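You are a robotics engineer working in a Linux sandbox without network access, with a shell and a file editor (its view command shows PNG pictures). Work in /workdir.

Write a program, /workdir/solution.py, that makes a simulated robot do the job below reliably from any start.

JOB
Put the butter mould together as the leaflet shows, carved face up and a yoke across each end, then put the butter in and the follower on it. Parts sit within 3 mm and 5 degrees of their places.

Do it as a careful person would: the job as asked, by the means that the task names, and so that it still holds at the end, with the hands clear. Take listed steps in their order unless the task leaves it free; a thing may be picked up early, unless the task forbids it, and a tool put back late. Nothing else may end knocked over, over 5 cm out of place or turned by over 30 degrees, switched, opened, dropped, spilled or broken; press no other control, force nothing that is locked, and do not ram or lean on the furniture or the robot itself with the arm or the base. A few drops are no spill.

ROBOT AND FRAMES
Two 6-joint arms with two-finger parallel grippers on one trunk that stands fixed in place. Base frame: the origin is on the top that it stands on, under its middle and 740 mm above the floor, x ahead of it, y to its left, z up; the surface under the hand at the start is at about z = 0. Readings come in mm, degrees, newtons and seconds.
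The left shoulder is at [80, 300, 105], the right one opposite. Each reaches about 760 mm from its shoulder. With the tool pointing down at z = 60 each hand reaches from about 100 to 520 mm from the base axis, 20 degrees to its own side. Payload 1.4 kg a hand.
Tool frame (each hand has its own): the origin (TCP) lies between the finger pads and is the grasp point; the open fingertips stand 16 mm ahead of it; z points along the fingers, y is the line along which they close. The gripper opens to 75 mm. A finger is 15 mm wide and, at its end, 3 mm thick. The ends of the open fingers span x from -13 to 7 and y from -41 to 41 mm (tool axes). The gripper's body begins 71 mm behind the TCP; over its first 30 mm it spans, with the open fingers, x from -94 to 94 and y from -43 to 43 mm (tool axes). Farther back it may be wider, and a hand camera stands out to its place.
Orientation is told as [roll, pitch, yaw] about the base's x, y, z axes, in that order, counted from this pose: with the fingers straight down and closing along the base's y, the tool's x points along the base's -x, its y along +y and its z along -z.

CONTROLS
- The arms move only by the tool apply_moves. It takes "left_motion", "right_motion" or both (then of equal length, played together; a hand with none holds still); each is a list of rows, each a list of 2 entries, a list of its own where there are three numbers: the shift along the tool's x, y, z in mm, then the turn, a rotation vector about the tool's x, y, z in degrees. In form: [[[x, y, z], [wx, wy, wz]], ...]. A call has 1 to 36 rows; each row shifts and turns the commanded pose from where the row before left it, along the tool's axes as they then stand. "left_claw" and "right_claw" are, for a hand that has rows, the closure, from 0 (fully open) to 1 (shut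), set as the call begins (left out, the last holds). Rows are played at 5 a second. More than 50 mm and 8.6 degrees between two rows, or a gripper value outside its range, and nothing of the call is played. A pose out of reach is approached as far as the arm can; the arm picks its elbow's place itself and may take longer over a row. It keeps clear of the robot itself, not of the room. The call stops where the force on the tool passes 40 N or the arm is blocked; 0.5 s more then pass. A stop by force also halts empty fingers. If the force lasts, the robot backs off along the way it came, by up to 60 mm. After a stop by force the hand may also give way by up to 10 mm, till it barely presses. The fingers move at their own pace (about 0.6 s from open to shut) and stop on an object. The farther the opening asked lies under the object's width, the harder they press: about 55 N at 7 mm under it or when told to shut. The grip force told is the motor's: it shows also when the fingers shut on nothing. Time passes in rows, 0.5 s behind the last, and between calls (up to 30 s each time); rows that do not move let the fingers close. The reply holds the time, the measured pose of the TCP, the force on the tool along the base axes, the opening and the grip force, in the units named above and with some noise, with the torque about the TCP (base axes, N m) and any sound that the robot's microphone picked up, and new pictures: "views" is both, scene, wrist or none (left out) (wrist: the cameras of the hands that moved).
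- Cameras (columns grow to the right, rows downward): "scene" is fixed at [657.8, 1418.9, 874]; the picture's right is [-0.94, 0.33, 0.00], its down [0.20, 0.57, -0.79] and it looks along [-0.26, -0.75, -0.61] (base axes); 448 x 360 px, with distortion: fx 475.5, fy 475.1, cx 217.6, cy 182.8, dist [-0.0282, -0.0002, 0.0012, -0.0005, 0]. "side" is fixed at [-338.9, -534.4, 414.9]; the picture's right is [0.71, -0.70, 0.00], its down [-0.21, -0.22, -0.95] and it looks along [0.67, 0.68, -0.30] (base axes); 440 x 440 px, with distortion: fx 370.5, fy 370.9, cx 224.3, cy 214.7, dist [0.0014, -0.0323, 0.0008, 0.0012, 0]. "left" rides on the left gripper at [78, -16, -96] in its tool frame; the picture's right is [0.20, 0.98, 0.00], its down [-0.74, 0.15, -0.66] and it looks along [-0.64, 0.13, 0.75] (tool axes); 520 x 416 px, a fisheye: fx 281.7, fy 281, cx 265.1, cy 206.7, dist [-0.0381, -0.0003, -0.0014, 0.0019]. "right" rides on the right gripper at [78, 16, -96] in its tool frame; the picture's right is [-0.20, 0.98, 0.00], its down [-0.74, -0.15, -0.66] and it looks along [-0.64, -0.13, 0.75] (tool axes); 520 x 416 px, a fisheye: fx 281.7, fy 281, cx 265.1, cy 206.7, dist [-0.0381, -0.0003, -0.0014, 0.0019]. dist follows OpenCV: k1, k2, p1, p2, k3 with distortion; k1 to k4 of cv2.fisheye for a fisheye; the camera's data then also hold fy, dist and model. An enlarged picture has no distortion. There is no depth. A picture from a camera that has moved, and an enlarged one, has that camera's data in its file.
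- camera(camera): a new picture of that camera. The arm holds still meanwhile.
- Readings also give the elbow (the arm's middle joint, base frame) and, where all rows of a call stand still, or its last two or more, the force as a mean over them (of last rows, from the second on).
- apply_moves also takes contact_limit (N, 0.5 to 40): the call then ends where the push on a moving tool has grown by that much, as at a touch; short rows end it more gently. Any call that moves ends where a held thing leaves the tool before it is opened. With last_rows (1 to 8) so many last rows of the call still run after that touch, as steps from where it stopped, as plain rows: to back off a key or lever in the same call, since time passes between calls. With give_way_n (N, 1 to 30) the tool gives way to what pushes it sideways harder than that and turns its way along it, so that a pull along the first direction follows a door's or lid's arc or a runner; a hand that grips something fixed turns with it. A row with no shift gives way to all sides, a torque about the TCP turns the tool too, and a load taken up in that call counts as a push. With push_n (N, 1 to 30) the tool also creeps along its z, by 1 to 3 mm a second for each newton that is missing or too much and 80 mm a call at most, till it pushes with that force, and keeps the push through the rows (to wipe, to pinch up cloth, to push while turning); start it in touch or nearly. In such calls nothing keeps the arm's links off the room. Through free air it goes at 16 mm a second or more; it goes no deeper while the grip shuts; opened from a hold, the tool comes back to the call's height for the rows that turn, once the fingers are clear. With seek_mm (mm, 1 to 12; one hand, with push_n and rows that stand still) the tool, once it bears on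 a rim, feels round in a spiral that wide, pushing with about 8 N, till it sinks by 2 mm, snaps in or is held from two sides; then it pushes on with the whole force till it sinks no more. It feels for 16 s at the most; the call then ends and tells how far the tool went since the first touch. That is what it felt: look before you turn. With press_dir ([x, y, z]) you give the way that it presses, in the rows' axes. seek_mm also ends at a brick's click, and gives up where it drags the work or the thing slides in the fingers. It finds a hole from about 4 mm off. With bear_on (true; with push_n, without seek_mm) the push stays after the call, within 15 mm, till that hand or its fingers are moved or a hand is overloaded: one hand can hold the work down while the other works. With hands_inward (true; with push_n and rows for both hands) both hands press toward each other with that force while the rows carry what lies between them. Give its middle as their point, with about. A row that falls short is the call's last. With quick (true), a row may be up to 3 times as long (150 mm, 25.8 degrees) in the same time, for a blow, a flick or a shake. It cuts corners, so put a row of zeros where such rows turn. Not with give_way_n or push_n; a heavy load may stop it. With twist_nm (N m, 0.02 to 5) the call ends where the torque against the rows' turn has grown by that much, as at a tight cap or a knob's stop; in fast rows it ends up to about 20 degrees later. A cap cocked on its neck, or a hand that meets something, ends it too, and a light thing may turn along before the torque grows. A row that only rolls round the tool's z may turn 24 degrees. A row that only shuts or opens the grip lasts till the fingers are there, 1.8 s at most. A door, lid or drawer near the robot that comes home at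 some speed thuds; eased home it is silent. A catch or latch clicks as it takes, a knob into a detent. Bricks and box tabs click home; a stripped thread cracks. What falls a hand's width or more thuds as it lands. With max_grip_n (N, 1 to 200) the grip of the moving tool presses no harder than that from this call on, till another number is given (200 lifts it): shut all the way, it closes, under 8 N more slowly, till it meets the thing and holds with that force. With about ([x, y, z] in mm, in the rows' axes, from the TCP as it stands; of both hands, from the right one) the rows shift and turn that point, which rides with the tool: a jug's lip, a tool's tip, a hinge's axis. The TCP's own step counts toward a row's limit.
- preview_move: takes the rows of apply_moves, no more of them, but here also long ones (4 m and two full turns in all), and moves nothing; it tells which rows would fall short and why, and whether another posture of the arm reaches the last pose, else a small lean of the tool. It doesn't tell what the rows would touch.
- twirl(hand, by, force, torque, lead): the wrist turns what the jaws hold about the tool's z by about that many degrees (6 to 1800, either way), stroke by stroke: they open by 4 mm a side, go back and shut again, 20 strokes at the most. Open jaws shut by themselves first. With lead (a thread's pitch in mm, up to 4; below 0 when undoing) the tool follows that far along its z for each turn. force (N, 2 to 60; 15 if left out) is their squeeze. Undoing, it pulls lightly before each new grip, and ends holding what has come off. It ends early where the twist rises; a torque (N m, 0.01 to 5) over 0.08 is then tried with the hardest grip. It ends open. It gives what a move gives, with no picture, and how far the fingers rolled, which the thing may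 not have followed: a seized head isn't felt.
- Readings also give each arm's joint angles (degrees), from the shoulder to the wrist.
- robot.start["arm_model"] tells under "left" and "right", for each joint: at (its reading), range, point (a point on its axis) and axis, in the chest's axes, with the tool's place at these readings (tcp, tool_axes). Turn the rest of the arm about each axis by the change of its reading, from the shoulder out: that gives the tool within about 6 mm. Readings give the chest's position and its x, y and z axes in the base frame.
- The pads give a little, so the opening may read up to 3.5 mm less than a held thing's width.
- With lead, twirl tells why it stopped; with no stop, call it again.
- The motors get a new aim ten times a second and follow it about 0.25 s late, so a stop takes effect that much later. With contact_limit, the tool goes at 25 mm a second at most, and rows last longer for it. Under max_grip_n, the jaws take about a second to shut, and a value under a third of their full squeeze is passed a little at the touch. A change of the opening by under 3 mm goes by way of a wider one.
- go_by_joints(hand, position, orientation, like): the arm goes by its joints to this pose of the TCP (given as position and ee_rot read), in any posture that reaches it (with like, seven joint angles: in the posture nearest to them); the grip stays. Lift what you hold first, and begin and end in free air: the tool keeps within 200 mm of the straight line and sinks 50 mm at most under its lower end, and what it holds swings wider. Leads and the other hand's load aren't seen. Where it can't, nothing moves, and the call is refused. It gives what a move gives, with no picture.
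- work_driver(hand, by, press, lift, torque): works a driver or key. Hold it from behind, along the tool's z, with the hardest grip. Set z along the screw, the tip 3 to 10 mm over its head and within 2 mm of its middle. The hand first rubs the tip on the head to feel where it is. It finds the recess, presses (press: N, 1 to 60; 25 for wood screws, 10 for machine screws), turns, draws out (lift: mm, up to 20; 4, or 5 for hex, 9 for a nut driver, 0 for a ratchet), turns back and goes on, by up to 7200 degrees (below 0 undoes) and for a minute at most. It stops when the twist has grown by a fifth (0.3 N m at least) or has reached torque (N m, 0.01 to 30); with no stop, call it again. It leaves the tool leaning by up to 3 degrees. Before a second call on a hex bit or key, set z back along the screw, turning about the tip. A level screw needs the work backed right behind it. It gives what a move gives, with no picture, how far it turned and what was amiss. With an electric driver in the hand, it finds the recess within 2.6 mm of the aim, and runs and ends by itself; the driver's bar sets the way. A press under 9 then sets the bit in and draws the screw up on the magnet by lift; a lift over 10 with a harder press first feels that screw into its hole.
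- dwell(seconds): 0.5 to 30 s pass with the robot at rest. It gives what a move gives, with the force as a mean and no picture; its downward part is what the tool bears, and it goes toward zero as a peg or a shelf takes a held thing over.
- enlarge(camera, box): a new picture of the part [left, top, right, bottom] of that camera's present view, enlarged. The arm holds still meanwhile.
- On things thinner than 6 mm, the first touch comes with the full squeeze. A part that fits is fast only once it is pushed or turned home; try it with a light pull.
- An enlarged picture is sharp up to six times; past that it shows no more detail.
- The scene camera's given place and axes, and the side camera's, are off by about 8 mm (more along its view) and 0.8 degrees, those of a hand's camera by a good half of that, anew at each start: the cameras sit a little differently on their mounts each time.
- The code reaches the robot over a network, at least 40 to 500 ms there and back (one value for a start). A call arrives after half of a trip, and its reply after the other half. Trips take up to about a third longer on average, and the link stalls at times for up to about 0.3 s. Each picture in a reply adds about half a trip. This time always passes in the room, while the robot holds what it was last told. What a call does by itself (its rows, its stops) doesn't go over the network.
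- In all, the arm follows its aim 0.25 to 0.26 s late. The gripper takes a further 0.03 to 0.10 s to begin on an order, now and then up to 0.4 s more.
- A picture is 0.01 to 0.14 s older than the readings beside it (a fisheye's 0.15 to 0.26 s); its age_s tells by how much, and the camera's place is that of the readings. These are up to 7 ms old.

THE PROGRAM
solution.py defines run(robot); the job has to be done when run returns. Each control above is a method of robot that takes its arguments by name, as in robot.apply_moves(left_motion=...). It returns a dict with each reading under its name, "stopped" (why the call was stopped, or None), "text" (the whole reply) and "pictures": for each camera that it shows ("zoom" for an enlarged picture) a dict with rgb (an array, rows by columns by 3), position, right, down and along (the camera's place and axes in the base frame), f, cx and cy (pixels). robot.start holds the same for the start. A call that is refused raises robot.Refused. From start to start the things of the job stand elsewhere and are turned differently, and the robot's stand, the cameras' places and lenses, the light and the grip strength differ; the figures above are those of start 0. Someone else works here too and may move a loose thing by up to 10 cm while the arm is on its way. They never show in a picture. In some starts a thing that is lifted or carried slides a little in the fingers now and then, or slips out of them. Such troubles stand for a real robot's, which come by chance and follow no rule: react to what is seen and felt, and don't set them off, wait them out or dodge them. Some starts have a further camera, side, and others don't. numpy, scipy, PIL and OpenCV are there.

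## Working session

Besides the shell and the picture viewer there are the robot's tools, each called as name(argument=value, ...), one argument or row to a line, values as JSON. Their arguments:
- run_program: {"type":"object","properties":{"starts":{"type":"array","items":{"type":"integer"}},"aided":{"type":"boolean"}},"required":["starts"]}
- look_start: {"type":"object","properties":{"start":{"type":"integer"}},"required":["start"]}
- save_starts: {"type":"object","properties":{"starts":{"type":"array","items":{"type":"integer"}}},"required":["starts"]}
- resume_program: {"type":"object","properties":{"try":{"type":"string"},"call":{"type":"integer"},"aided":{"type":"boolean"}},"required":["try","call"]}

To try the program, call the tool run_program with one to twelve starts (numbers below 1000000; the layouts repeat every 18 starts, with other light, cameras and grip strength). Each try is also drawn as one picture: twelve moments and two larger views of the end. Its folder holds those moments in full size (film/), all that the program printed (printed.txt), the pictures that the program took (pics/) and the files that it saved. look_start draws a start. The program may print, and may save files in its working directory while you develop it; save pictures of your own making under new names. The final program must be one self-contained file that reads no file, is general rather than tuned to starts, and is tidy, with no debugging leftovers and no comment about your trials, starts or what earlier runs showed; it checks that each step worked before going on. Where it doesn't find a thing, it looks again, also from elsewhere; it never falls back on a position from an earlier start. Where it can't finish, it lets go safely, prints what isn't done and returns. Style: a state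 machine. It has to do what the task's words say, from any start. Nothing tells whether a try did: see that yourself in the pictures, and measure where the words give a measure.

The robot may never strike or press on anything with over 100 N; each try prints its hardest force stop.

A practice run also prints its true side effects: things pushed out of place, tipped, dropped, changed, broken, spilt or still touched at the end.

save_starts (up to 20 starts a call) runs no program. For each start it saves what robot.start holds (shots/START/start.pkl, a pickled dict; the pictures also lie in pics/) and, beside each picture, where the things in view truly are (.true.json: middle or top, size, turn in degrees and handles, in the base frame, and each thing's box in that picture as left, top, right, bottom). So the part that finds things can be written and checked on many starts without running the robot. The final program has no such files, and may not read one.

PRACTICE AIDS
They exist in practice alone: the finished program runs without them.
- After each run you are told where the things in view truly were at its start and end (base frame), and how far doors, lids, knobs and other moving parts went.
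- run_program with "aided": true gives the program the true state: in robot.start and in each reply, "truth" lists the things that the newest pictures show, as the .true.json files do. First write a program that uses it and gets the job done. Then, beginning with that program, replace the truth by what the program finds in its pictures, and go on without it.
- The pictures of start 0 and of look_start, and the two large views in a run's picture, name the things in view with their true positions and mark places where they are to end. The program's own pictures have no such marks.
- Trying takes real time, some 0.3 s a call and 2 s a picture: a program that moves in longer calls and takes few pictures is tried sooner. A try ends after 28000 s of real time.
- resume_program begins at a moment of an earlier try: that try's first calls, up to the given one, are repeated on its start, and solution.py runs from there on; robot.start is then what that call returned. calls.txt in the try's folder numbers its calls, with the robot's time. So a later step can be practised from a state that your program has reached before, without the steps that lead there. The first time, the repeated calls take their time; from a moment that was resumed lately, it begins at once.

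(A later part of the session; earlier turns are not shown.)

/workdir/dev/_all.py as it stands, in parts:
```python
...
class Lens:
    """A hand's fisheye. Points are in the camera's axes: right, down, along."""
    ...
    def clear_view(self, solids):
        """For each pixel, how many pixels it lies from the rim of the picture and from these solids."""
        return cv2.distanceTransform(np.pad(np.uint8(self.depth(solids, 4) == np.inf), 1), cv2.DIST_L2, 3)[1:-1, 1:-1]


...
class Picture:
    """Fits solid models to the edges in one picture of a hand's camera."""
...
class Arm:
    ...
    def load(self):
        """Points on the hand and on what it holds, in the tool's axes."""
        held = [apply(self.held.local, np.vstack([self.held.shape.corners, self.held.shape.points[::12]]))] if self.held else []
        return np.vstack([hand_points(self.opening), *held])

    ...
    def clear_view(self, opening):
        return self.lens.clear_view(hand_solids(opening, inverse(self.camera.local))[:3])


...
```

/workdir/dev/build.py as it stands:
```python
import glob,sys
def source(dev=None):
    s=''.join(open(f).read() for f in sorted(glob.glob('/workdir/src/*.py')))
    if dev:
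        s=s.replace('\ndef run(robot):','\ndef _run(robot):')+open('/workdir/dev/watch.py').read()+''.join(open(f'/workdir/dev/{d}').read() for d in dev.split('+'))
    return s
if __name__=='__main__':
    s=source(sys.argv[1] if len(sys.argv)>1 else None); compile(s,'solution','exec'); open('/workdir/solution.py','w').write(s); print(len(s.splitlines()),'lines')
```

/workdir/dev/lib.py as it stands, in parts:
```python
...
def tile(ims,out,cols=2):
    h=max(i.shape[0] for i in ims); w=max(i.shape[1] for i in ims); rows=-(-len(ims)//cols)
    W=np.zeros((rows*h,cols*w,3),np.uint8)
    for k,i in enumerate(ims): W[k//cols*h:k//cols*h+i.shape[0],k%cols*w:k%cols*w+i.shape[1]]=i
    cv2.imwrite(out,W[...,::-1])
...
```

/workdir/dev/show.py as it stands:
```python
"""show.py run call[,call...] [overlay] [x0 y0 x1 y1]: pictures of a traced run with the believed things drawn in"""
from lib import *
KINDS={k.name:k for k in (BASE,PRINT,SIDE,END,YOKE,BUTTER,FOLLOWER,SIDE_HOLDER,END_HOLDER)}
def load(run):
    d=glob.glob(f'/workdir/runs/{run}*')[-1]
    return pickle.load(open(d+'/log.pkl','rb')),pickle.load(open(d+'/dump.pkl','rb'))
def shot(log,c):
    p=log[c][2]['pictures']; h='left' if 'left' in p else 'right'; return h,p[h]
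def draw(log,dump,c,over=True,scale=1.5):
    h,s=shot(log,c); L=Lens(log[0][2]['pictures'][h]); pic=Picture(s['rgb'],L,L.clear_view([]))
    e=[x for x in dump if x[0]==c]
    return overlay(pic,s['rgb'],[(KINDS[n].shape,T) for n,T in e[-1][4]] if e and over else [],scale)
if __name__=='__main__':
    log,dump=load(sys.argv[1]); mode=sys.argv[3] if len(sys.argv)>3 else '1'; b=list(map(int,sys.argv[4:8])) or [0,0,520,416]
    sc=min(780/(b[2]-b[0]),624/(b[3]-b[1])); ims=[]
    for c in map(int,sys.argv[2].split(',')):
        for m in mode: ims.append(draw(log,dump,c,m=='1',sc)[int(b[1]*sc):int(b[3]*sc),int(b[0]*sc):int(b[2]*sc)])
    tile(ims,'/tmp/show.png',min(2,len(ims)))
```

run_program(
  starts=[310,311,312,313,314,315],
)

```text
start 310: the program ran to its end; ended at 554 s after 121 calls; force stops 0; side effects: none; picture: runs/017_start310/film.png
truly, at the start (base frame, mm): mould base middle [250.0, 319.0, 11.0], turned 119.0 degrees; carved print block middle [279.0, 751.0, 10.0], turned -35.0 degrees; side board middle [439.0, 551.0, 42.0], turned -104.0 degrees; end board middle [281.0, 40.0, 44.0], turned -75.0 degrees; dark yoke middle [379.0, 23.0, 16.0], turned 45.0 degrees; side board middle [377.0, 567.0, 42.0], turned 76.0 degrees; end board middle [266.0, 98.0, 44.0], turned -75.0 degrees; dark yoke middle [453.0, 212.0, 16.0], turned -82.0 degrees; block of cold butter middle [198.0, -92.0, 28.0], turned -124.0 degrees; follower with a knob middle [30.0, 452.0, 21.0], turned -137.0 degrees; leaflet middle [630.0, 263.0, 133.0], turned -87.0 degrees; end board holder middle [273.0, 69.0, 11.0], turned -75.0 degrees; side board holder middle [408.0, 559.0, 11.0], turned -104.0 degrees; chives jar middle [683.0, -235.0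, 55.0], turned -102.0 degrees; dairy salt jar middle [695.0, -335.0, 55.0], turned -82.0 degrees; marble slab middle [179.0, -52.0, 5.0], turned -94.0 degrees
truly, at the end (base frame, mm): mould base middle [250.0, 319.0, 11.0], turned 119.0 degrees; carved print block middle [279.0, 751.0, 10.0], turned -35.0 degrees; side board middle [439.0, 551.0, 42.0], turned -104.0 degrees; end board middle [281.0, 40.0, 44.0], turned -75.0 degrees; dark yoke middle [379.0, 23.0, 16.0], turned 45.0 degrees; side board middle [377.0, 567.0, 42.0], turned 76.0 degrees; end board middle [266.0, 98.0, 44.0], turned -75.0 degrees; dark yoke middle [453.0, 212.0, 16.0], turned -82.0 degrees; block of cold butter middle [198.0, -92.0, 28.0], turned -124.0 degrees; follower with a knob middle [30.0, 452.0, 21.0], turned -137.0 degrees; side board holder middle [408.0, 559.0, 11.0], turned -104.0 degrees
choose: the print block has not been found
choose: the print block has not been found
choose: the print block has not been found
Not in place: side board, side board, end board, end board, print block, follower, butter, yoke, yoke
real 671 s cpu 70 s calls 122 pics 100

start 311: the program crashed; ended at 303 s after 168 calls; force stops 0; side effects: mould end2 is still touched; picture: runs/017_start311/film.png
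truly, at the start (base frame, mm): mould base middle [339.0, -177.0, 11.0], turned -92.0 degrees; carved print block middle [221.0, 171.0, 10.0], turned 37.0 degrees; side board middle [406.0, 107.0, 42.0], turned -85.0 degrees; end board middle [163.0, -275.0, 44.0], turned -123.0 degrees; dark yoke middle [521.0, -405.0, 16.0], turned -50.0 degrees; side board middle [343.0, 101.0, 42.0], turned 95.0 degrees; end board middle [195.0, -225.0, 44.0], turned -123.0 degrees; dark yoke middle [470.0, -105.0, 16.0], turned -24.0 degrees; block of cold butter middle [146.0, -493.0, 28.0], turned 105.0 degrees; follower with a knob middle [158.0, -28.0, 21.0], turned 145.0 degrees; side board holder middle [375.0, 104.0, 11.0], turned -85.0 degrees; end board holder middle [179.0, -250.0, 11.0], turned -123.0 degrees; marble slab middle [196.0, -524.0, 5.0], turned -116.0 degrees; leaflet middle [672.0, -37.0, 133.0], turned -96.0 degrees
truly, at the end (base frame, mm): mould base middle [340.0, -182.0, 11.0], turned -92.0 degrees; carved print block middle [340.0, -182.0, 25.0], turned 88.0 degrees; side board middle [371.0, -182.0, 45.0], turned -92.0 degrees; end board middle [164.0, -274.0, 44.0], turned -123.0 degrees; dark yoke middle [521.0, -405.0, 16.0], turned -50.0 degrees; side board middle [307.0, -181.0, 45.0], turned 88.0 degrees; end board middle [336.0, -236.0, 82.0], turned -91.0 degrees; dark yoke middle [470.0, -105.0, 16.0], turned -24.0 degrees; block of cold butter middle [146.0, -493.0, 28.0], turned 105.0 degrees; follower with a knob middle [158.0, -28.0, 21.0], turned 145.0 degrees; end board holder middle [180.0, -249.0, 11.0], turned -123.0 degrees; marble slab middle [196.0, -524.0, 5.0], turned -116.0 degrees; side board holder middle [374.0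, 104.0, 11.0], turned -85.0 degrees; leaflet middle [672.0, -37.0, 133.0], turned -96.0 degrees
insert: the end board did not go in
carry: the end board is not in the hand as it should be
real 534 s cpu 32 s calls 169 pics 40
Traceback (most recent call last):
  File "solution.py", line 2315, in run
    _guard(robot,_body,3600)
    ~~~~~~^^^^^^^^^^^^^^^^^^
  File "solution.py", line 2214, in _guard
    body(Spy())
    ~~~~^^^^^^^
  File "solution.py", line 2311, in _body
    try: _run(Count())
         ~~~~^^^^^^^^^
  File "solution.py", line 2190, in _run
    Job(robot).run()
    ~~~~~~~~~~~~~~^^
  File "solution.py", line 1837, in run
    state = getattr(self, state.name.lower())()
  File "solution.py", line 2328, in _insert
    try: return _ins0(self)
                ~~~~~^^^^^^
  File "solution.py", line 2239, in g
    try: r=f(self)
           ~^^^^^^
  File "solution.py", line 2077, in insert
    fitting.run()
    ~~~~~~~~~~~^^
  File "solution.py", line 1805, in run
    self.scene.study(self.arm)
    ~~~~~~~~~~~~~~~~^^^^^^^^^^
  File "solution.py", line 2231, in g
    r=f(self,*a,**k); after(self,r,*a,**k); return r
  File "solution.py", line 1298, in study
    picture = arm.picture()
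  File "solution.py", line 1113, in picture
    self.note(self.robot.camera(camera=self.hand))
    ~~~~~~~~~^^^^^^^^^^^^^^^^^^^^^^^^^^^^^^^^^^^^^
  File "solution.py", line 996, in note
    reading = tool_reading(reply, self.hand)
  File "solution.py", line 343, in tool_reading
    angles = Rotation.from_euler("xyz", reply[hand + "_ee_rot"], degrees=True)
                                        ~~~~~^^^^^^^^^^^^^^^^^^
KeyError: 'right_ee_rot'

start 312: the program crashed; ended at 412 s after 202 calls; force stops 0; side effects: mould end2 is still touched; picture: runs/017_start312/film.png
truly, at the start (base frame, mm): mould base middle [263.0, 137.0, 11.0], turned 75.0 degrees; carved print block middle [300.0, 341.0, 10.0], turned -122.0 degrees; side board middle [492.0, 395.0, 42.0], turned -102.0 degrees; end board middle [275.0, -93.0, 44.0], turned -99.0 degrees; dark yoke middle [426.0, -67.0, 16.0], turned 90.0 degrees; side board middle [430.0, 408.0, 42.0], turned 78.0 degrees; end board middle [285.0, -33.0, 44.0], turned -99.0 degrees; dark yoke middle [463.0, 151.0, 16.0], turned -159.0 degrees; block of cold butter middle [158.0, -91.0, 18.0], turned -169.0 degrees; follower with a knob middle [133.0, 478.0, 21.0], turned -80.0 degrees; side board holder middle [461.0, 401.0, 11.0], turned -102.0 degrees; marble slab middle [315.0, -195.0, 5.0], turned -90.0 degrees; end board holder middle [280.0, -63.0, 11.0], turned -99.0 degrees; leaflet middle [650.0, 106.0, 133.0], turned -91.0 degrees; chives jar middle [733.0, -385.0, 55.0], turned -102.0 degrees; dairy salt jar middle [745.0, -485.0, 55.0], turned -82.0 degrees
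truly, at the end (base frame, mm): mould base middle [269.0, 135.0, 11.0], turned 72.0 degrees; carved print block middle [269.0, 135.0, 25.0], turned 72.0 degrees; side board middle [240.0, 145.0, 45.0], turned 72.0 degrees; end board middle [275.0, -93.0, 44.0], turned -99.0 degrees; dark yoke middle [426.0, -67.0, 16.0], turned 90.0 degrees; side board middle [298.0, 126.0, 45.0], turned -108.0 degrees; end board middle [285.0, 188.0, 82.0], turned -108.0 degrees; dark yoke middle [466.0, 152.0, 16.0], turned -165.0 degrees; block of cold butter middle [158.0, -91.0, 18.0], turned -169.0 degrees; follower with a knob middle [133.0, 478.0, 21.0], turned -80.0 degrees; end board holder middle [280.0, -63.0, 11.0], turned -99.0 degrees; side board holder middle [461.0, 401.0, 11.0], turned -102.0 degrees; leaflet middle [650.0, 106.0, 133.0], turned -91.0 degrees; marble slab middle [315.0, -195.0, 5.0], turned -90.0 degrees
insert: the side board is not in its seat yet
insert: the end board did not go in
carry: the end board is not in the hand as it should be
carry: the end board is not in the hand as it should be
insert: the end board is not in the hand as it should be
carry: the end board is not in the hand as it should be
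real 712 s cpu 41 s calls 203 pics 52
Traceback (most recent call last):
  File "solution.py", line 2315, in run
    _guard(robot,_body,3600)
    ~~~~~~^^^^^^^^^^^^^^^^^^
  File "solution.py", line 2214, in _guard
    body(Spy())
    ~~~~^^^^^^^
  File "solution.py", line 2311, in _body
    try: _run(Count())
         ~~~~^^^^^^^^^
  File "solution.py", line 2190, in _run
    Job(robot).run()
    ~~~~~~~~~~~~~~^^
  File "solution.py", line 1837, in run
    state = getattr(self, state.name.lower())()
  File "solution.py", line 2328, in _insert
    try: return _ins0(self)
                ~~~~~^^^^^^
  File "solution.py", line 2239, in g
    try: r=f(self)
           ~^^^^^^
  File "solution.py", line 2077, in insert
    fitting.run()
    ~~~~~~~~~~~^^
  File "solution.py", line 1805, in run
    self.scene.study(self.arm)
    ~~~~~~~~~~~~~~~~^^^^^^^^^^
  File "solution.py", line 2231, in g
    r=f(self,*a,**k); after(self,r,*a,**k); return r
  File "solution.py", line 1298, in study
    picture = arm.picture()
  File "solution.py", line 1113, in picture
    self.note(self.robot.camera(camera=self.hand))
    ~~~~~~~~~^^^^^^^^^^^^^^^^^^^^^^^^^^^^^^^^^^^^^
  File "solution.py", line 996, in note
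    reading = tool_reading(reply, self.hand)
  File "solution.py", line 343, in tool_reading
    angles = Rotation.from_euler("xyz", reply[hand + "_ee_rot"], degrees=True)
                                        ~~~~~^^^^^^^^^^^^^^^^^^
KeyError: 'left_ee_rot'

start 313: the program crashed; ended at 321 s after 151 calls; force stops 0; side effects: mould end2 is still touched; picture: runs/017_start313/film.png
truly, at the start (base frame, mm): mould base middle [303.0, 178.0, 11.0], turned 164.0 degrees; carved print block middle [266.0, 432.0, 10.0], turned 140.0 degrees; side board middle [482.0, 452.0, 42.0], turned -69.0 degrees; end board middle [378.0, -73.0, 44.0], turned -70.0 degrees; dark yoke middle [462.0, -8.0, 16.0], turned 22.0 degrees; side board middle [422.0, 428.0, 42.0], turned 111.0 degrees; end board middle [357.0, -16.0, 44.0], turned -70.0 degrees; dark yoke middle [459.0, 147.0, 16.0], turned 5.0 degrees; block of cold butter middle [268.0, -186.0, 27.0], turned -66.0 degrees; follower with a knob middle [83.0, 431.0, 21.0], turned -180.0 degrees; side board holder middle [452.0, 440.0, 11.0], turned -69.0 degrees; marble slab middle [214.0, -232.0, 5.0], turned -89.0 degrees; end board holder middle [367.0, -44.0, 11.0], turned -70.0 degrees; leaflet middle [668.0, 106.0, 133.0], turned -100.0 degrees; chives jar middle [733.0, -385.0, 55.0], turned -102.0 degrees; dairy salt jar middle [745.0, -485.0, 55.0], turned -82.0 degrees
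truly, at the end (base frame, mm): mould base middle [300.0, 178.0, 11.0], turned 164.0 degrees; carved print block middle [299.0, 178.0, 25.0], turned 164.0 degrees; side board middle [290.0, 147.0, 45.0], turned 164.0 degrees; end board middle [379.0, -75.0, 44.0], turned -70.0 degrees; dark yoke middle [462.0, -8.0, 16.0], turned 22.0 degrees; side board middle [308.0, 210.0, 45.0], turned -16.0 degrees; end board middle [355.0, 165.0, 84.0], turned 170.0 degrees; dark yoke middle [459.0, 147.0, 16.0], turned 5.0 degrees; block of cold butter middle [268.0, -186.0, 27.0], turned -66.0 degrees; follower with a knob middle [83.0, 431.0, 21.0], turned -180.0 degrees; end board holder middle [368.0, -47.0, 11.0], turned -70.0 degrees; side board holder middle [455.0, 441.0, 11.0], turned -69.0 degrees; leaflet middle [668.0, 106.0, 133.0], turned -100.0 degrees; marble slab middle [214.0, -232.0, 5.0], turned -89.0 degrees
insert: the side board is not in its seat yet
real 519 s cpu 35 s calls 152 pics 38
Traceback (most recent call last):
  File "solution.py", line 2315, in run
    _guard(robot,_body,3600)
    ~~~~~~^^^^^^^^^^^^^^^^^^
  File "solution.py", line 2214, in _guard
    body(Spy())
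    ~~~~^^^^^^^
  File "solution.py", line 2311, in _body
    try: _run(Count())
         ~~~~^^^^^^^^^
  File "solution.py", line 2190, in _run
    Job(robot).run()
    ~~~~~~~~~~~~~~^^
  File "solution.py", line 1837, in run
    state = getattr(self, state.name.lower())()
  File "solution.py", line 2328, in _insert
    try: return _ins0(self)
                ~~~~~^^^^^^
  File "solution.py", line 2239, in g
    try: r=f(self)
           ~^^^^^^
  File "solution.py", line 2077, in insert
    fitting.run()
    ~~~~~~~~~~~^^
  File "solution.py", line 1805, in run
    self.scene.study(self.arm)
    ~~~~~~~~~~~~~~~~^^^^^^^^^^
  File "solution.py", line 2231, in g
    r=f(self,*a,**k); after(self,r,*a,**k); return r
  File "solution.py", line 1298, in study
    picture = arm.picture()
  File "solution.py", line 1113, in picture
    self.note(self.robot.camera(camera=self.hand))
    ~~~~~~~~~^^^^^^^^^^^^^^^^^^^^^^^^^^^^^^^^^^^^^
  File "solution.py", line 996, in note
    reading = tool_reading(reply, self.hand)
  File "solution.py", line 343, in tool_reading
    angles = Rotation.from_euler("xyz", reply[hand + "_ee_rot"], degrees=True)
                                        ~~~~~^^^^^^^^^^^^^^^^^^
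KeyError: 'left_ee_rot'

start 314: the program crashed; ended at 287 s after 151 calls; force stops 0; side effects: mould end1 is still touched; picture: runs/017_start314/film.png
truly, at the start (base frame, mm): mould base middle [282.0, 4.0, 11.0], turned -74.0 degrees; carved print block middle [156.0, 183.0, 10.0], turned -179.0 degrees; side board middle [372.0, 260.0, 42.0], turned -90.0 degrees; end board middle [257.0, -244.0, 44.0], turned -77.0 degrees; dark yoke middle [446.0, -188.0, 16.0], turned -16.0 degrees; side board middle [308.0, 260.0, 42.0], turned 90.0 degrees; end board middle [243.0, -185.0, 44.0], turned -77.0 degrees; dark yoke middle [435.0, -28.0, 16.0], turned 26.0 degrees; block of cold butter middle [379.0, -265.0, 18.0], turned 84.0 degrees; follower with a knob middle [463.0, 229.0, 21.0], turned 12.0 degrees; side board holder middle [340.0, 260.0, 11.0], turned -90.0 degrees; marble slab middle [265.0, -345.0, 5.0], turned -90.0 degrees; end board holder middle [250.0, -215.0, 11.0], turned -77.0 degrees; leaflet middle [599.0, -36.0, 133.0], turned -91.0 degrees; chives jar middle [683.0, -535.0, 55.0], turned -102.0 degrees
truly, at the end (base frame, mm): mould base middle [282.0, 5.0, 11.0], turned -74.0 degrees; carved print block middle [283.0, 5.0, 25.0], turned 106.0 degrees; side board middle [312.0, 12.0, 45.0], turned -74.0 degrees; end board middle [297.0, -49.0, 81.0], turned -75.0 degrees; dark yoke middle [446.0, -188.0, 16.0], turned -16.0 degrees; side board middle [253.0, -4.0, 45.0], turned 106.0 degrees; end board middle [243.0, -185.0, 44.0], turned -77.0 degrees; dark yoke middle [435.0, -28.0, 16.0], turned 26.0 degrees; block of cold butter middle [379.0, -265.0, 18.0], turned 84.0 degrees; follower with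 a knob middle [463.0, 229.0, 21.0], turned 12.0 degrees; end board holder middle [250.0, -215.0, 11.0], turned -77.0 degrees; leaflet middle [599.0, -36.0, 133.0], turned -91.0 degrees; marble slab middle [265.0, -345.0, 5.0], turned -90.0 degrees; side board holder middle [341.0, 260.0, 11.0], turned -90.0 degrees
insert: the end board did not go in
real 503 s cpu 34 s calls 152 pics 38
Traceback (most recent call last):
  File "solution.py", line 2315, in run
    _guard(robot,_body,3600)
    ~~~~~~^^^^^^^^^^^^^^^^^^
  File "solution.py", line 2214, in _guard
    body(Spy())
    ~~~~^^^^^^^
  File "solution.py", line 2311, in _body
    try: _run(Count())
         ~~~~^^^^^^^^^
  File "solution.py", line 2190, in _run
    Job(robot).run()
    ~~~~~~~~~~~~~~^^
  File "solution.py", line 1837, in run
    state = getattr(self, state.name.lower())()
  File "solution.py", line 2328, in _insert
    try: return _ins0(self)
                ~~~~~^^^^^^
  File "solution.py", line 2239, in g
    try: r=f(self)
           ~^^^^^^
  File "solution.py", line 2077, in insert
    fitting.run()
    ~~~~~~~~~~~^^
  File "solution.py", line 1805, in run
    self.scene.study(self.arm)
    ~~~~~~~~~~~~~~~~^^^^^^^^^^
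  File "solution.py", line 2231, in g
    r=f(self,*a,**k); after(self,r,*a,**k); return r
  File "solution.py", line 1298, in study
    picture = arm.picture()
  File "solution.py", line 1113, in picture
    self.note(self.robot.camera(camera=self.hand))
    ~~~~~~~~~^^^^^^^^^^^^^^^^^^^^^^^^^^^^^^^^^^^^^
  File "solution.py", line 996, in note
    reading = tool_reading(reply, self.hand)
  File "solution.py", line 343, in tool_reading
    angles = Rotation.from_euler("xyz", reply[hand + "_ee_rot"], degrees=True)
                                        ~~~~~^^^^^^^^^^^^^^^^^^
KeyError: 'right_ee_rot'

start 315: the program crashed; ended at 512 s after 263 calls; force stops 0; side effects: mould end2 is still touched; picture: runs/017_start315/film.png
truly, at the start (base frame, mm): mould base middle [341.0, -61.0, 11.0], turned 149.0 degrees; carved print block middle [119.0, -116.0, 10.0], turned 85.0 degrees; side board middle [449.0, 237.0, 42.0], turned -80.0 degrees; end board middle [237.0, -277.0, 44.0], turned -90.0 degrees; dark yoke middle [403.0, -303.0, 16.0], turned 64.0 degrees; side board middle [386.0, 226.0, 42.0], turned 100.0 degrees; end board middle [237.0, -217.0, 44.0], turned -90.0 degrees; dark yoke middle [334.0, -233.0, 16.0], turned -90.0 degrees; block of cold butter middle [238.0, -461.0, 24.0], turned -123.0 degrees; follower with a knob middle [53.0, 120.0, 21.0], turned -83.0 degrees; side board holder middle [418.0, 231.0, 11.0], turned -80.0 degrees; end board holder middle [237.0, -247.0, 11.0], turned -90.0 degrees; marble slab middle [201.0, -396.0, 5.0], turned -77.0 degrees; leaflet middle [622.0, 73.0, 133.0], turned -83.0 degrees; chives jar middle [683.0, -585.0, 55.0], turned -102.0 degrees
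truly, at the end (base frame, mm): mould base middle [347.0, -61.0, 11.0], turned 148.0 degrees; carved print block middle [348.0, -61.0, 25.0], turned 148.0 degrees; side board middle [364.0, -34.0, 45.0], turned -32.0 degrees; end board middle [236.0, -278.0, 44.0], turned -91.0 degrees; dark yoke middle [403.0, -303.0, 16.0], turned 64.0 degrees; side board middle [331.0, -88.0, 45.0], turned 149.0 degrees; end board middle [301.0, -32.0, 83.0], turned -31.0 degrees; dark yoke middle [336.0, -234.0, 16.0], turned -86.0 degrees; block of cold butter middle [238.0, -461.0, 24.0], turned -123.0 degrees; follower with a knob middle [53.0, 120.0, 21.0], turned -83.0 degrees; end board holder middle [237.0, -248.0, 11.0], turned -90.0 degrees; side board holder middle [418.0, 232.0, 11.0], turned -80.0 degrees; marble slab middle [201.0, -396.0, 5.0], turned -77.0 degrees; leaflet middle [622.0, 73.0, 133.0], turned -83.0 degrees
insert: the side board is not in its seat yet
carry: the right arm was stopped: stopped in row 7 (right hand): the held thing left the tool; the commanded pose is now the measured one
insert: the end board did not go in
insert: the end board did not go in
real 807 s cpu 73 s calls 264 pics 56
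Traceback (most recent call last):
  File "solution.py", line 2315, in run
    _guard(robot,_body,3600)
    ~~~~~~^^^^^^^^^^^^^^^^^^
  File "solution.py", line 2214, in _guard
    body(Spy())
    ~~~~^^^^^^^
  File "solution.py", line 2311, in _body
    try: _run(Count())
         ~~~~^^^^^^^^^
  File "solution.py", line 2190, in _run
    Job(robot).run()
    ~~~~~~~~~~~~~~^^
  File "solution.py", line 1837, in run
    state = getattr(self, state.name.lower())()
  File "solution.py", line 2328, in _insert
    try: return _ins0(self)
                ~~~~~^^^^^^
  File "solution.py", line 2239, in g
    try: r=f(self)
           ~^^^^^^
  File "solution.py", line 2077, in insert
    fitting.run()
    ~~~~~~~~~~~^^
  File "solution.py", line 1805, in run
    self.scene.study(self.arm)
    ~~~~~~~~~~~~~~~~^^^^^^^^^^
  File "solution.py", line 2231, in g
    r=f(self,*a,**k); after(self,r,*a,**k); return r
  File "solution.py", line 1298, in study
    picture = arm.picture()
  File "solution.py", line 1113, in picture
    self.note(self.robot.camera(camera=self.hand))
    ~~~~~~~~~^^^^^^^^^^^^^^^^^^^^^^^^^^^^^^^^^^^^^
  File "solution.py", line 996, in note
    reading = tool_reading(reply, self.hand)
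  File "solution.py", line 343, in tool_reading
    angles = Rotation.from_euler("xyz", reply[hand + "_ee_rot"], degrees=True)
                                        ~~~~~^^^^^^^^^^^^^^^^^^
KeyError: 'left_ee_rot'
```

```bash
cd /workdir; python3 - <<'EOF'
import pickle
L=pickle.load(open('runs/017_start311/log.pkl','rb')); r=L[-1][2]; print(L[-1][0],{k:(type(v).__name__ if k=='pictures' else v) for k,v in r.items()}, list(r['pictures']))
EOF
grep -H "HELDFIT" runs/017*/trace.txt | cut -c14-130; grep -v "==" runs/017_start310/trace.txt | cut -c1-150 | head -30
```

```text
camera {'stopped': None, 'text': 'taken', 'taken': '', 'pictures': 'dict'} ['right']
t311/trace.txt:[37 97s]   HELDFIT print block m2.5 [-1.4  0.2  1.   0.7  0.8  0.3]
t311/trace.txt:[69 149s]   HELDFIT side board m2.4 [ 1.7 -0.3 -1.2  0.1 -0.3  0. ]
t311/trace.txt:[100 204s]   HELDFIT side board m1.8 [-1.1  0.6 -1.2  0.4 -0.1  0. ]
t312/trace.txt:[32 82s]   HELDFIT print block m1.5 [ 0.6  0.3 -0.3  1.4  0.3 -0.6]
t312/trace.txt:[68 155s]   HELDFIT side board m5.4 [-0.1  0.2  3.3  0.4 -1.2  0.2]
t312/trace.txt:[96 201s]   HELDFIT side board m1.7 [ 0.8  0.5 -0.6  0.3  0.4 -0.1]
t312/trace.txt:[124 257s]   HELDFIT side board m1.2 [-1.1 -0.1 -0.2 -0.1  0.2  0.1]
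t313/trace.txt:[30 82s]   HELDFIT print block m1.8 [ 0.5  0.3 -1.4 -0.5 -0.2  0.6]
t313/trace.txt:[65 154s]   HELDFIT side board m9.5 [ 2.1  0.1  4.1 -0.8 -3.3  0.1]
t313/trace.txt:[87 188s]   HELDFIT side board m1.5 [ 0.1  0.2 -1.  -0.2 -0.3  0.2]
t313/trace.txt:[117 249s]   HELDFIT side board m1.2 [ 0.7  0.5 -0.2  0.8 -0.2 -0.1]
t314/trace.txt:[31 75s]   HELDFIT print block m1.0 [ 0.7 -0.1 -0.2  0.4 -0.6 -0.3]
t314/trace.txt:[60 125s]   HELDFIT side board m1.5 [ 1.1  0.4 -0.1  0.   0.  -0.2]
t314/trace.txt:[90 181s]   HELDFIT side board m1.5 [ 1.2 -0.5 -0.2  0.1 -0.1  0.1]
t315/trace.txt:[43 102s]   HELDFIT print block m1.6 [ 0.6 -0.9 -0.9 -0.7  0.2  0. ]
t315/trace.txt:[81 175s]   HELDFIT side board m1.0 [-0.   0.6 -0.8  0.2  0.1 -0.1]
t315/trace.txt:[117 242s]   HELDFIT side board m4.9 [-0.5  0.1  2.1  0.2  1.6 -0.1]
t315/trace.txt:[140 273s]   HELDFIT side board m1.6 [-0.6 -0.  -0.7  0.7  0.2 -0.2]
[9 43s]   found butter [188.2 -71.3  -0.6] -126 tilt 3
[10 48s]   found end board holder [270.2  70.5  -0. ] 16 tilt 0
[10 48s]   found follower [239.4 242.5  -0. ] -60 tilt 0
[10 48s]   found yoke [375.8  27.2  -0. ] -44 tilt 0
[25 119s]   found base [242.5 321.7   0. ] 119 tilt 0
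[25 119s]   found yoke [448.9 216.1  -0. ] 8 tilt 0
[29 141s] !! Setback the print block has not been found
[30 143s]    grip (27.4,) w 27.4 N 0.1
[59 272s] !! Setback the print block has not been found
[60 274s]    grip (28.7,) w 28.8 N 0.1
[89 414s] !! Setback the print block has not been found
[90 416s]    grip (27.6,) w 27.6 N 0.1
```

View /workdir/runs/017_start310/film.png

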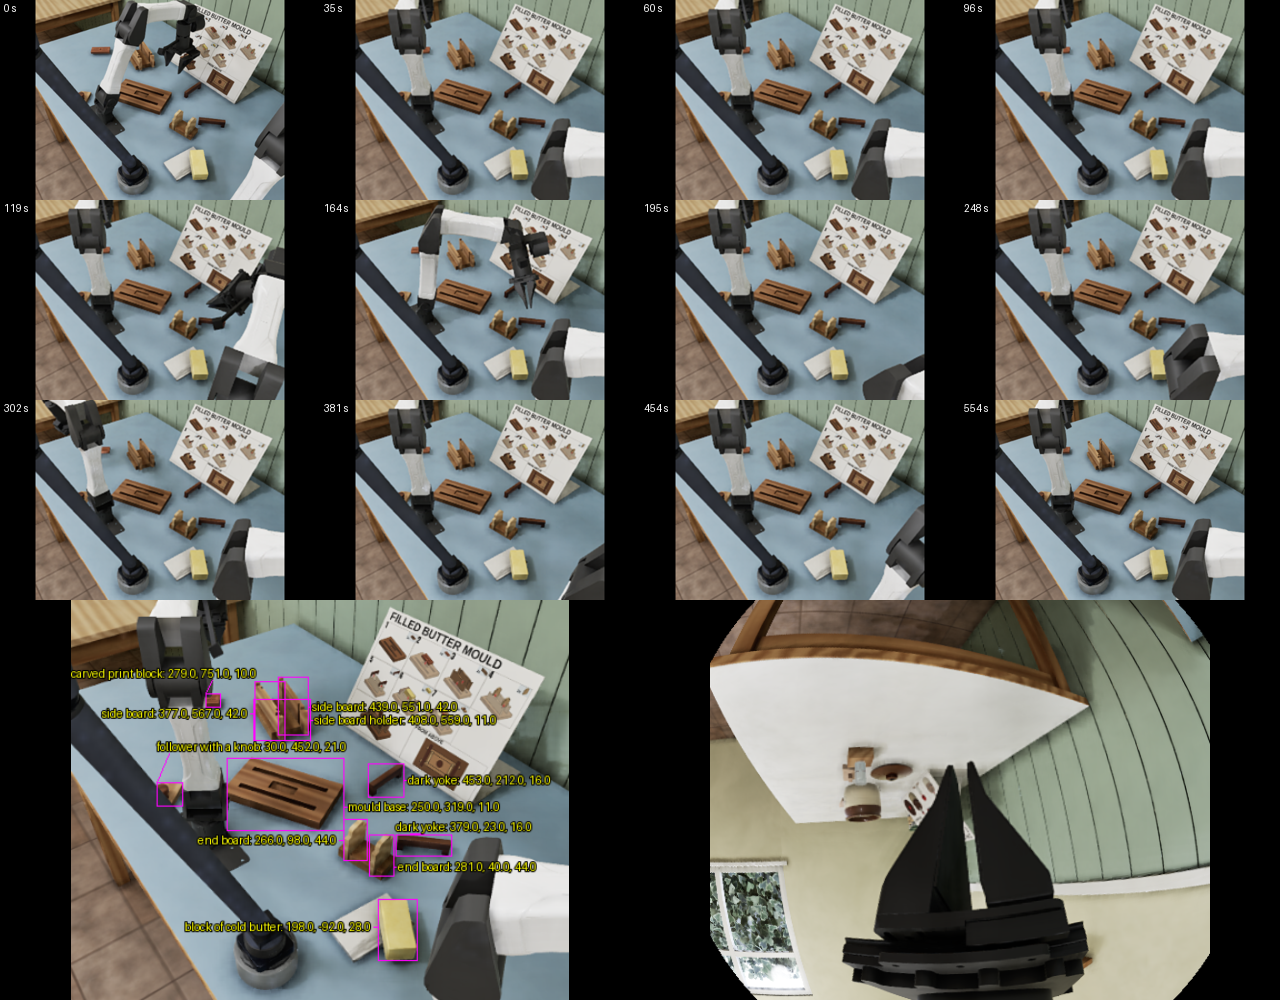

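```bash
cd /workdir/dev; python3 - <<'EOF'
from show import *
log,dump=load('017_start310')
print([(c,h[0]) for c,h,*_ in dump])
ims=[]
cs=[c for c,h,*_ in dump if h=='left'][:9]
for c in cs:
    s=log[c][2]['pictures']['left']; ims.append(s['rgb'])
    pic=Picture(s['rgb'],Lens(log[0][2]['pictures']['left']),Lens(log[0][2]['pictures']['left']).clear_view([]))
    soft=pic.image; w=(soft[...,0]-soft[...,2])/(soft.sum(2)+20); print(c,np.percentile(w[pic.clear>3],[5,25,50,75,95]).round(3),(w<-.035).sum())
tile(ims,'/tmp/show.png',3)
EOF
```

```text
[(0, 'l'), (0, 'r'), (2, 'l'), (3, 'l'), (4, 'l'), (5, 'l'), (6, 'l'), (8, 'r'), (9, 'r'), (10, 'r'), (11, 'r'), (13, 'l'), (14, 'l'), (15, 'l'), (16, 'l'), (17, 'l'), (18, 'l'), (19, 'l'), (21, 'r'), (22, 'r'), (23, 'r'), (24, 'r'), (25, 'r'), (26, 'r'), (28, 'l'), (29, 'l'), (32, 'l'), (33, 'l'), (34, 'l'), (35, 'l'), (36, 'l'), (37, 'l'), (39, 'r'), (40, 'r'), (41, 'r'), (42, 'r'), (43, 'r'), (44, 'r'), (46, 'l'), (47, 'l'), (48, 'l'), (49, 'l'), (50, 'l'), (51, 'l'), (53, 'r'), (54, 'r'), (55, 'r'), (56, 'r'), (58, 'l'), (59, 'l'), (62, 'l'), (63, 'l'), (64, 'l'), (65, 'l'), (66, 'l'), (68, 'r'), (69, 'r'), (70, 'r'), (71, 'r'), (73, 'l'), (74, 'l'), (75, 'l'), (76, 'l'), (77, 'l'), (79, 'r'), (80, 'r'), (81, 'r'), (82, 'r'), (83, 'r'), (84, 'r'), (86, 'l'), (87, 'l'), (88, 'l'), (89, 'l'), (92, 'l'), (93, 'l'), (94, 'l'), (95, 'l'), (96, 'l'), (98, 'r'), (99, 'r'), (100, 'r'), (101, 'r'), (103, 'l'), (104, 'l'), (105, 'l'), (106, 'l'), (107, 'l'), (108, 'l'), (110, 'r'), (111, 'r'), (112, 'r'), (114, 'l'), (115, 'l'), (116, 'l'), (117, 'l'), (118, 'l'), (120, 'r')]
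0 [-0.01 -0.    0.07  0.09  0.3 ] 143
2 [-0.01  0.    0.02  0.13  0.3 ] 826
3 [-0.01  0.    0.05  0.08  0.22] 212
4 [-0.    0.    0.02  0.12  0.3 ] 1160
5 [-0.01 -0.    0.01  0.08  0.19] 441
6 [-0.01  0.    0.07  0.1   0.32] 211
13 [-0.01  0.01  0.07  0.09  0.29] 174
14 [-0.01  0.01  0.05  0.1   0.32] 172
15 [-0.    0.    0.01  0.08  0.27] 198
```

View /tmp/show.png

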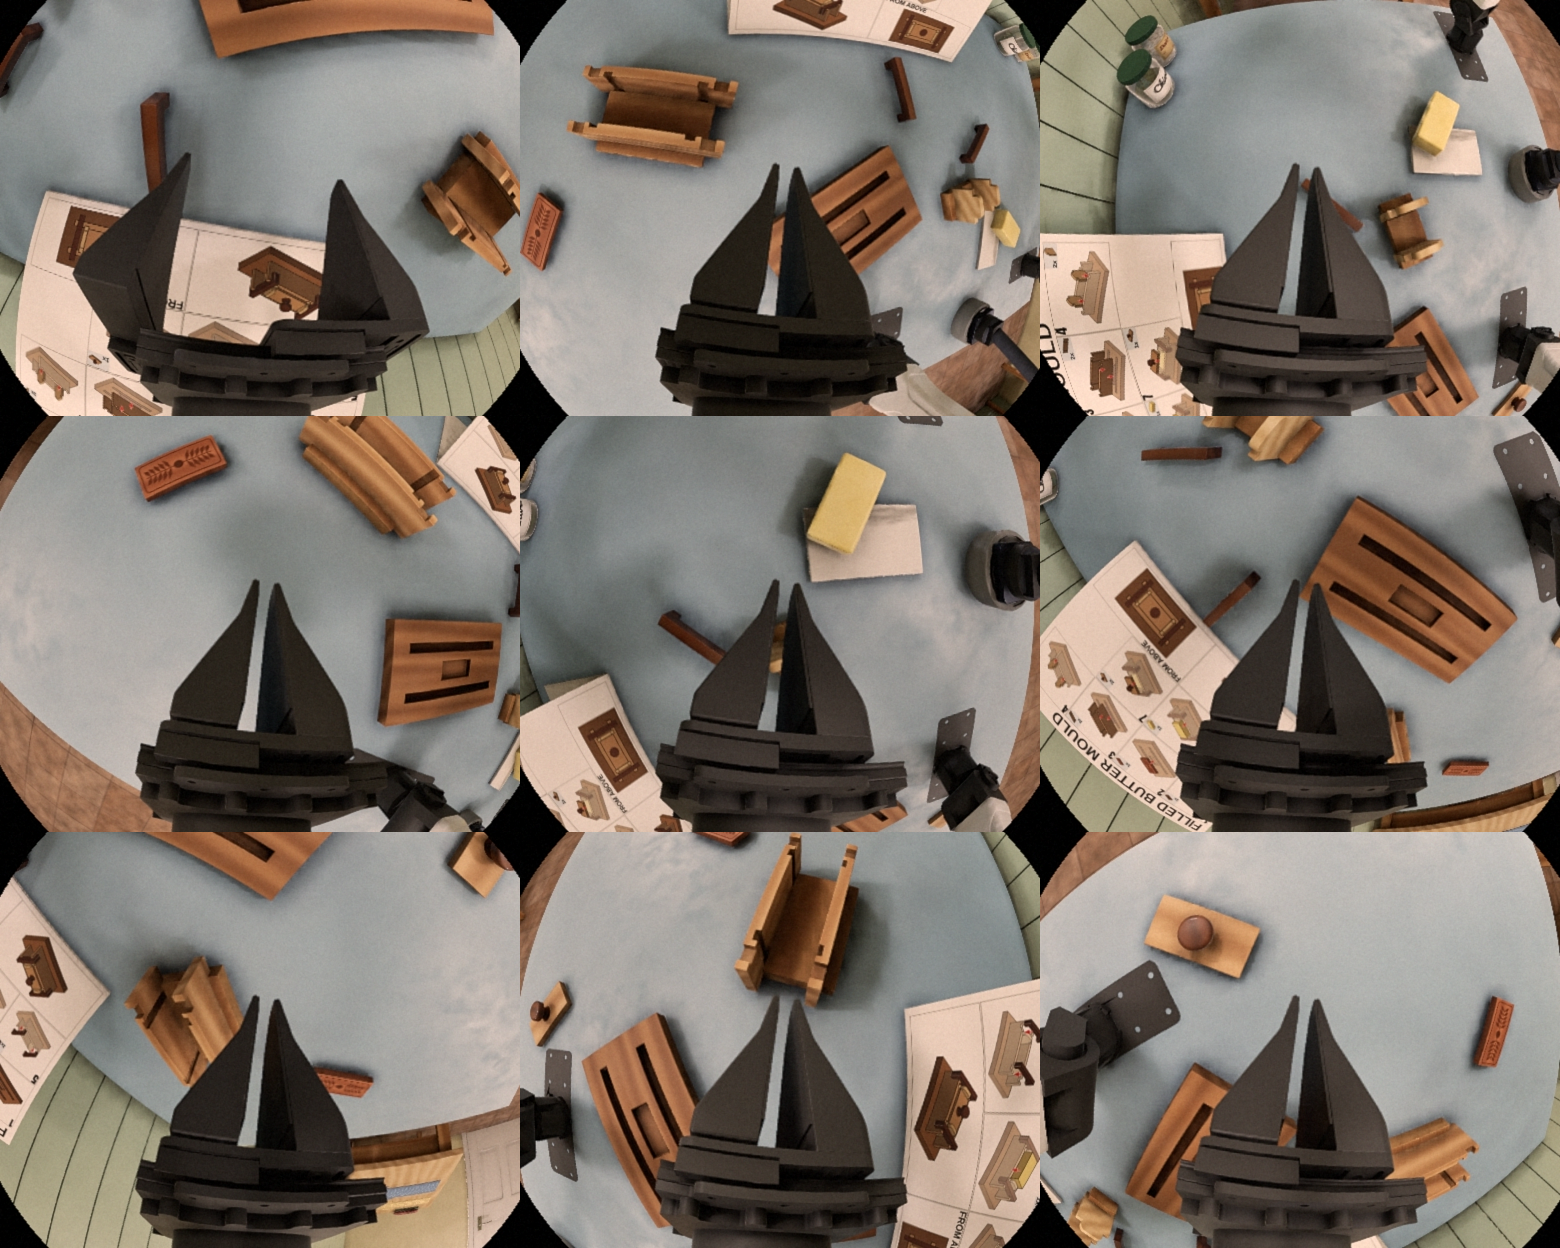

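```bash
cd /workdir; ls shots | wc -l; ls shots | tr '\n' ' '; cat dev/lib.py; cat dev/hue2.py | head -40
```

```text
18
0 1 10 11 12 13 14 15 16 17 2 3 4 5 6 7 8 9 import os
for v in('OMP_NUM_THREADS','OPENBLAS_NUM_THREADS'): os.environ[v]='1'
import sys,pickle,time,glob,json
sys.path.insert(0,'/workdir/dev')
import build
open('/workdir/dev/_all.py','w').write(build.source())
from _all import *
cv2.setNumThreads(1)
np.set_printoptions(precision=2,suppress=True,linewidth=190)
def tile(ims,out,cols=2):
    h=max(i.shape[0] for i in ims); w=max(i.shape[1] for i in ims); rows=-(-len(ims)//cols)
    W=np.zeros((rows*h,cols*w,3),np.uint8)
    for k,i in enumerate(ims): W[k//cols*h:k//cols*h+i.shape[0],k%cols*w:k%cols*w+i.shape[1]]=i
    cv2.imwrite(out,W[...,::-1])
def overlay(pic,rgb,items,scale=1.5,gain=1.3):
    im=cv2.resize(np.clip(rgb*gain,0,255).astype(np.uint8),None,fx=scale,fy=scale,interpolation=cv2.INTER_CUBIC)
    for k,(sh,T) in enumerate(items):
        for p in pic.creases_in_view(sh,T,[x for j,x in enumerate(items) if j!=k],3000)[0]:
            x,y=((p+0.5)*scale-0.5).round().astype(int); im[y,x]=(0,255,0)
    return im
def tw(T): return to_twist(T)/[1,1,1,DEG,DEG,DEG]
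def truth(s):
    th={}
    for f in glob.glob(f'/workdir/shots/{s%18}/pics/*.true.json'):
        for t in json.load(open(f))['things']: th[(t['name'],tuple(t['centre']))]=t
    return list(th.values())
NAMES={'mould base':(BASE,0),'carved print block':(PRINT,0),'dark yoke':(YOKE,90),'block of cold butter':(BUTTER,0),'follower with a knob':(FOLLOWER,0),'side board holder':(SIDE_HOLDER,0),'end board holder':(END_HOLDER,90)}
def true_poses(s):
    return [(NAMES[t['name']][0],flat(*t['centre'][:2],max(0,t['centre'][2]-18) if 'butter' in t['name'] else 0,t['yaw']+NAMES[t['name']][1])) for t in truth(s) if t['name'] in NAMES]
class Stub:
    Refused=RuntimeError
    def __init__(s,st): s.start=st
def true_scene(s):
    S=Scene(Stub(pickle.load(open(f'/workdir/shots/{s%18}/start.pkl','rb')))); left=true_poses(s)
    for t in S.things:
        if t.parent is None:
            k=next(i for i,(kk,G) in enumerate(left) if kk is t.kind); S.belief.place(t,None,left.pop(k)[1],spread(.5,.3)); t.lost=False
    S.table.limit=np.full(len(Tabletop.YS),645.)
    S.table.votes[:]=1
    for t in truth(s):
        if t['name']=='leaflet':
            T=flat(*t['centre'][:2],0,t['yaw']); P=apply(T,[(u,-t['size'][1]/2,0) for u in(-t['size'][0]/2,t['size'][0]/2)]); P=P[np.argsort(P[:,1])]
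            m=(Tabletop.YS>P[0,1]-30)&(Tabletop.YS<P[1,1]+30); S.table.limit[m]=np.interp(Tabletop.YS[m],P[:,1],P[:,0])-8
    return S
ASKED=[0]
_real=np.vstack([surface_points(Shape.of(box((-94,9),(-25,25),(-101,-68)),box((-70,-15),(-40,40),(-240,-68))),12),surface_points(CAMERA_CASE,18)])
def fake_oracle(arm,T):
    ASKED[0]+=1; P=apply(T,np.vstack([_real,finger_points(75)]))
    return gap_to_post(arm.kinematics.foot+5*Z,56,P)>0 and gap_to_post(np.array([20,0,30]),55,P)>0 and gap_to_post(np.array([0,0,500]),30,P)>0
from show import *
res={}; kn=[]
for d in sorted(glob.glob('/workdir/runs/01[0123]*')):
    try: log,dump=load(os.path.basename(d))
    except Exception as e: continue
    r={}
    for c,h,_,_,items in dump[:14]:
        s=log[c][2]['pictures'].get(h)
        if s is None: continue
        st=log[0][2]['pictures'][h]; L=Lens(st)
        cam=inverse(tool_reading(log[0][2],h))@pose(st['position'],np.column_stack([st[w] for w in('right','down','along')]))
        pic=Picture(s['rgb'],L,L.clear_view(hand_solids(log[c][2][h+'_grip_width'],inverse(cam))[:3]))
        for i,(n,T) in enumerate(items):
            k=KINDS[n]
            if k not in(PRINT,FOLLOWER,BUTTER,YOKE) or np.linalg.norm(T[:3,3])>450 or pic.shows(apply(T,k.shape.points)).mean()<.7: continue
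            others=[(KINDS[m].shape,P) for j,(m,P) in enumerate(items) if j!=i]
            w,hu=pic.colour(k.shape,T,others)
            if w>.8:
                r.setdefault(n,[]).append(hu)
                knob=apply(T,[34*Z if k is FOLLOWER else 10*Z]); plate=pic.at(pic.darkness,apply(T,box((-35,35),(-12,12),(6,))))
                kn.append((n,pic.at(pic.darkness,knob)[0]-np.median(plate),pic.at(pic.hue,knob)[0]))
    print(d[-3:],' '.join('%s %.2f..%.2f'%(n[:5],min(v),max(v)) for n,v in sorted(r.items())))
for n in('follower','butter','print block'): print(n,np.percentile([x[1] for x in kn if x[0]==n],[0,2,10,50,90,98,100]),np.percentile([x[2] for x in kn if x[0]==n],[0,2,10,50,90,98,100]))
```

save_starts(
  starts=[1000,1001,1002,1003,1004,1005,1006,1007,1008,1009,1010,1011,1012,1013,1014,1015,1016,1017,1018,310],
)

```text
shots/1000: start.pkl, pics/000_scene.true.json, pics/000_right.true.json, pics/000_left.true.json, pics/000_side.true.json
shots/1001: start.pkl, pics/000_scene.true.json, pics/000_right.true.json, pics/000_left.true.json, pics/000_side.true.json
shots/1002: start.pkl, pics/000_scene.true.json, pics/000_right.true.json, pics/000_left.true.json, pics/000_side.true.json
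shots/1003: start.pkl, pics/000_scene.true.json, pics/000_right.true.json, pics/000_left.true.json, pics/000_side.true.json
shots/1004: start.pkl, pics/000_scene.true.json, pics/000_right.true.json, pics/000_left.true.json, pics/000_side.true.json
shots/1005: start.pkl, pics/000_scene.true.json, pics/000_right.true.json, pics/000_left.true.json, pics/000_side.true.json
shots/1006: start.pkl, pics/000_scene.true.json, pics/000_right.true.json, pics/000_left.true.json, pics/000_side.true.json
shots/1007: start.pkl, pics/000_scene.true.json, pics/000_right.true.json, pics/000_left.true.json, pics/000_side.true.json
shots/1008: start.pkl, pics/000_scene.true.json, pics/000_right.true.json, pics/000_left.true.json, pics/000_side.true.json
shots/1009: start.pkl, pics/000_scene.true.json, pics/000_right.true.json, pics/000_left.true.json, pics/000_side.true.json
shots/1010: start.pkl, pics/000_scene.true.json, pics/000_right.true.json, pics/000_left.true.json, pics/000_side.true.json
shots/1011: start.pkl, pics/000_scene.true.json, pics/000_right.true.json, pics/000_left.true.json, pics/000_side.true.json
shots/1012: start.pkl, pics/000_scene.true.json, pics/000_right.true.json, pics/000_left.true.json, pics/000_side.true.json
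shots/1013: start.pkl, pics/000_scene.true.json, pics/000_right.true.json, pics/000_left.true.json, pics/000_side.true.json
shots/1014: start.pkl, pics/000_scene.true.json, pics/000_right.true.json, pics/000_left.true.json, pics/000_side.true.json
shots/1015: start.pkl, pics/000_scene.true.json, pics/000_right.true.json, pics/000_left.true.json, pics/000_side.true.json
shots/1016: start.pkl, pics/000_scene.true.json, pics/000_right.true.json, pics/000_left.true.json, pics/000_side.true.json
shots/1017: start.pkl, pics/000_scene.true.json, pics/000_right.true.json, pics/000_left.true.json, pics/000_side.true.json
shots/1018: start.pkl, pics/000_scene.true.json, pics/000_right.true.json, pics/000_left.true.json, pics/000_side.true.json
shots/310: start.pkl, pics/000_scene.true.json, pics/000_right.true.json, pics/000_left.true.json, pics/000_side.true.json
```

save_starts(
  starts=[1019,1020,1021,1022,1023,1024,1025,1026,1027,1028,1029,1030,1031,1032,1033,1034,1035,1036,1037,1038],
)

```text
shots/1019: start.pkl, pics/000_scene.true.json, pics/000_right.true.json, pics/000_left.true.json, pics/000_side.true.json
shots/1020: start.pkl, pics/000_scene.true.json, pics/000_right.true.json, pics/000_left.true.json, pics/000_side.true.json
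shots/1021: start.pkl, pics/000_scene.true.json, pics/000_right.true.json, pics/000_left.true.json, pics/000_side.true.json
shots/1022: start.pkl, pics/000_scene.true.json, pics/000_right.true.json, pics/000_left.true.json, pics/000_side.true.json
shots/1023: start.pkl, pics/000_scene.true.json, pics/000_right.true.json, pics/000_left.true.json, pics/000_side.true.json
shots/1024: start.pkl, pics/000_scene.true.json, pics/000_right.true.json, pics/000_left.true.json, pics/000_side.true.json
shots/1025: start.pkl, pics/000_scene.true.json, pics/000_right.true.json, pics/000_left.true.json, pics/000_side.true.json
shots/1026: start.pkl, pics/000_scene.true.json, pics/000_right.true.json, pics/000_left.true.json, pics/000_side.true.json
shots/1027: start.pkl, pics/000_scene.true.json, pics/000_right.true.json, pics/000_left.true.json, pics/000_side.true.json
shots/1028: start.pkl, pics/000_scene.true.json, pics/000_right.true.json, pics/000_left.true.json, pics/000_side.true.json
shots/1029: start.pkl, pics/000_scene.true.json, pics/000_right.true.json, pics/000_left.true.json, pics/000_side.true.json
shots/1030: start.pkl, pics/000_scene.true.json, pics/000_right.true.json, pics/000_left.true.json, pics/000_side.true.json
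shots/1031: start.pkl, pics/000_scene.true.json, pics/000_right.true.json, pics/000_left.true.json, pics/000_side.true.json
shots/1032: start.pkl, pics/000_scene.true.json, pics/000_right.true.json, pics/000_left.true.json, pics/000_side.true.json
shots/1033: start.pkl, pics/000_scene.true.json, pics/000_right.true.json, pics/000_left.true.json, pics/000_side.true.json
shots/1034: start.pkl, pics/000_scene.true.json, pics/000_right.true.json, pics/000_left.true.json, pics/000_side.true.json
shots/1035: start.pkl, pics/000_scene.true.json, pics/000_right.true.json, pics/000_left.true.json, pics/000_side.true.json
shots/1036: start.pkl, pics/000_scene.true.json, pics/000_right.true.json, pics/000_left.true.json, pics/000_side.true.json
shots/1037: start.pkl, pics/000_scene.true.json, pics/000_right.true.json, pics/000_left.true.json, pics/000_side.true.json
shots/1038: start.pkl, pics/000_scene.true.json, pics/000_right.true.json, pics/000_left.true.json, pics/000_side.true.json
```

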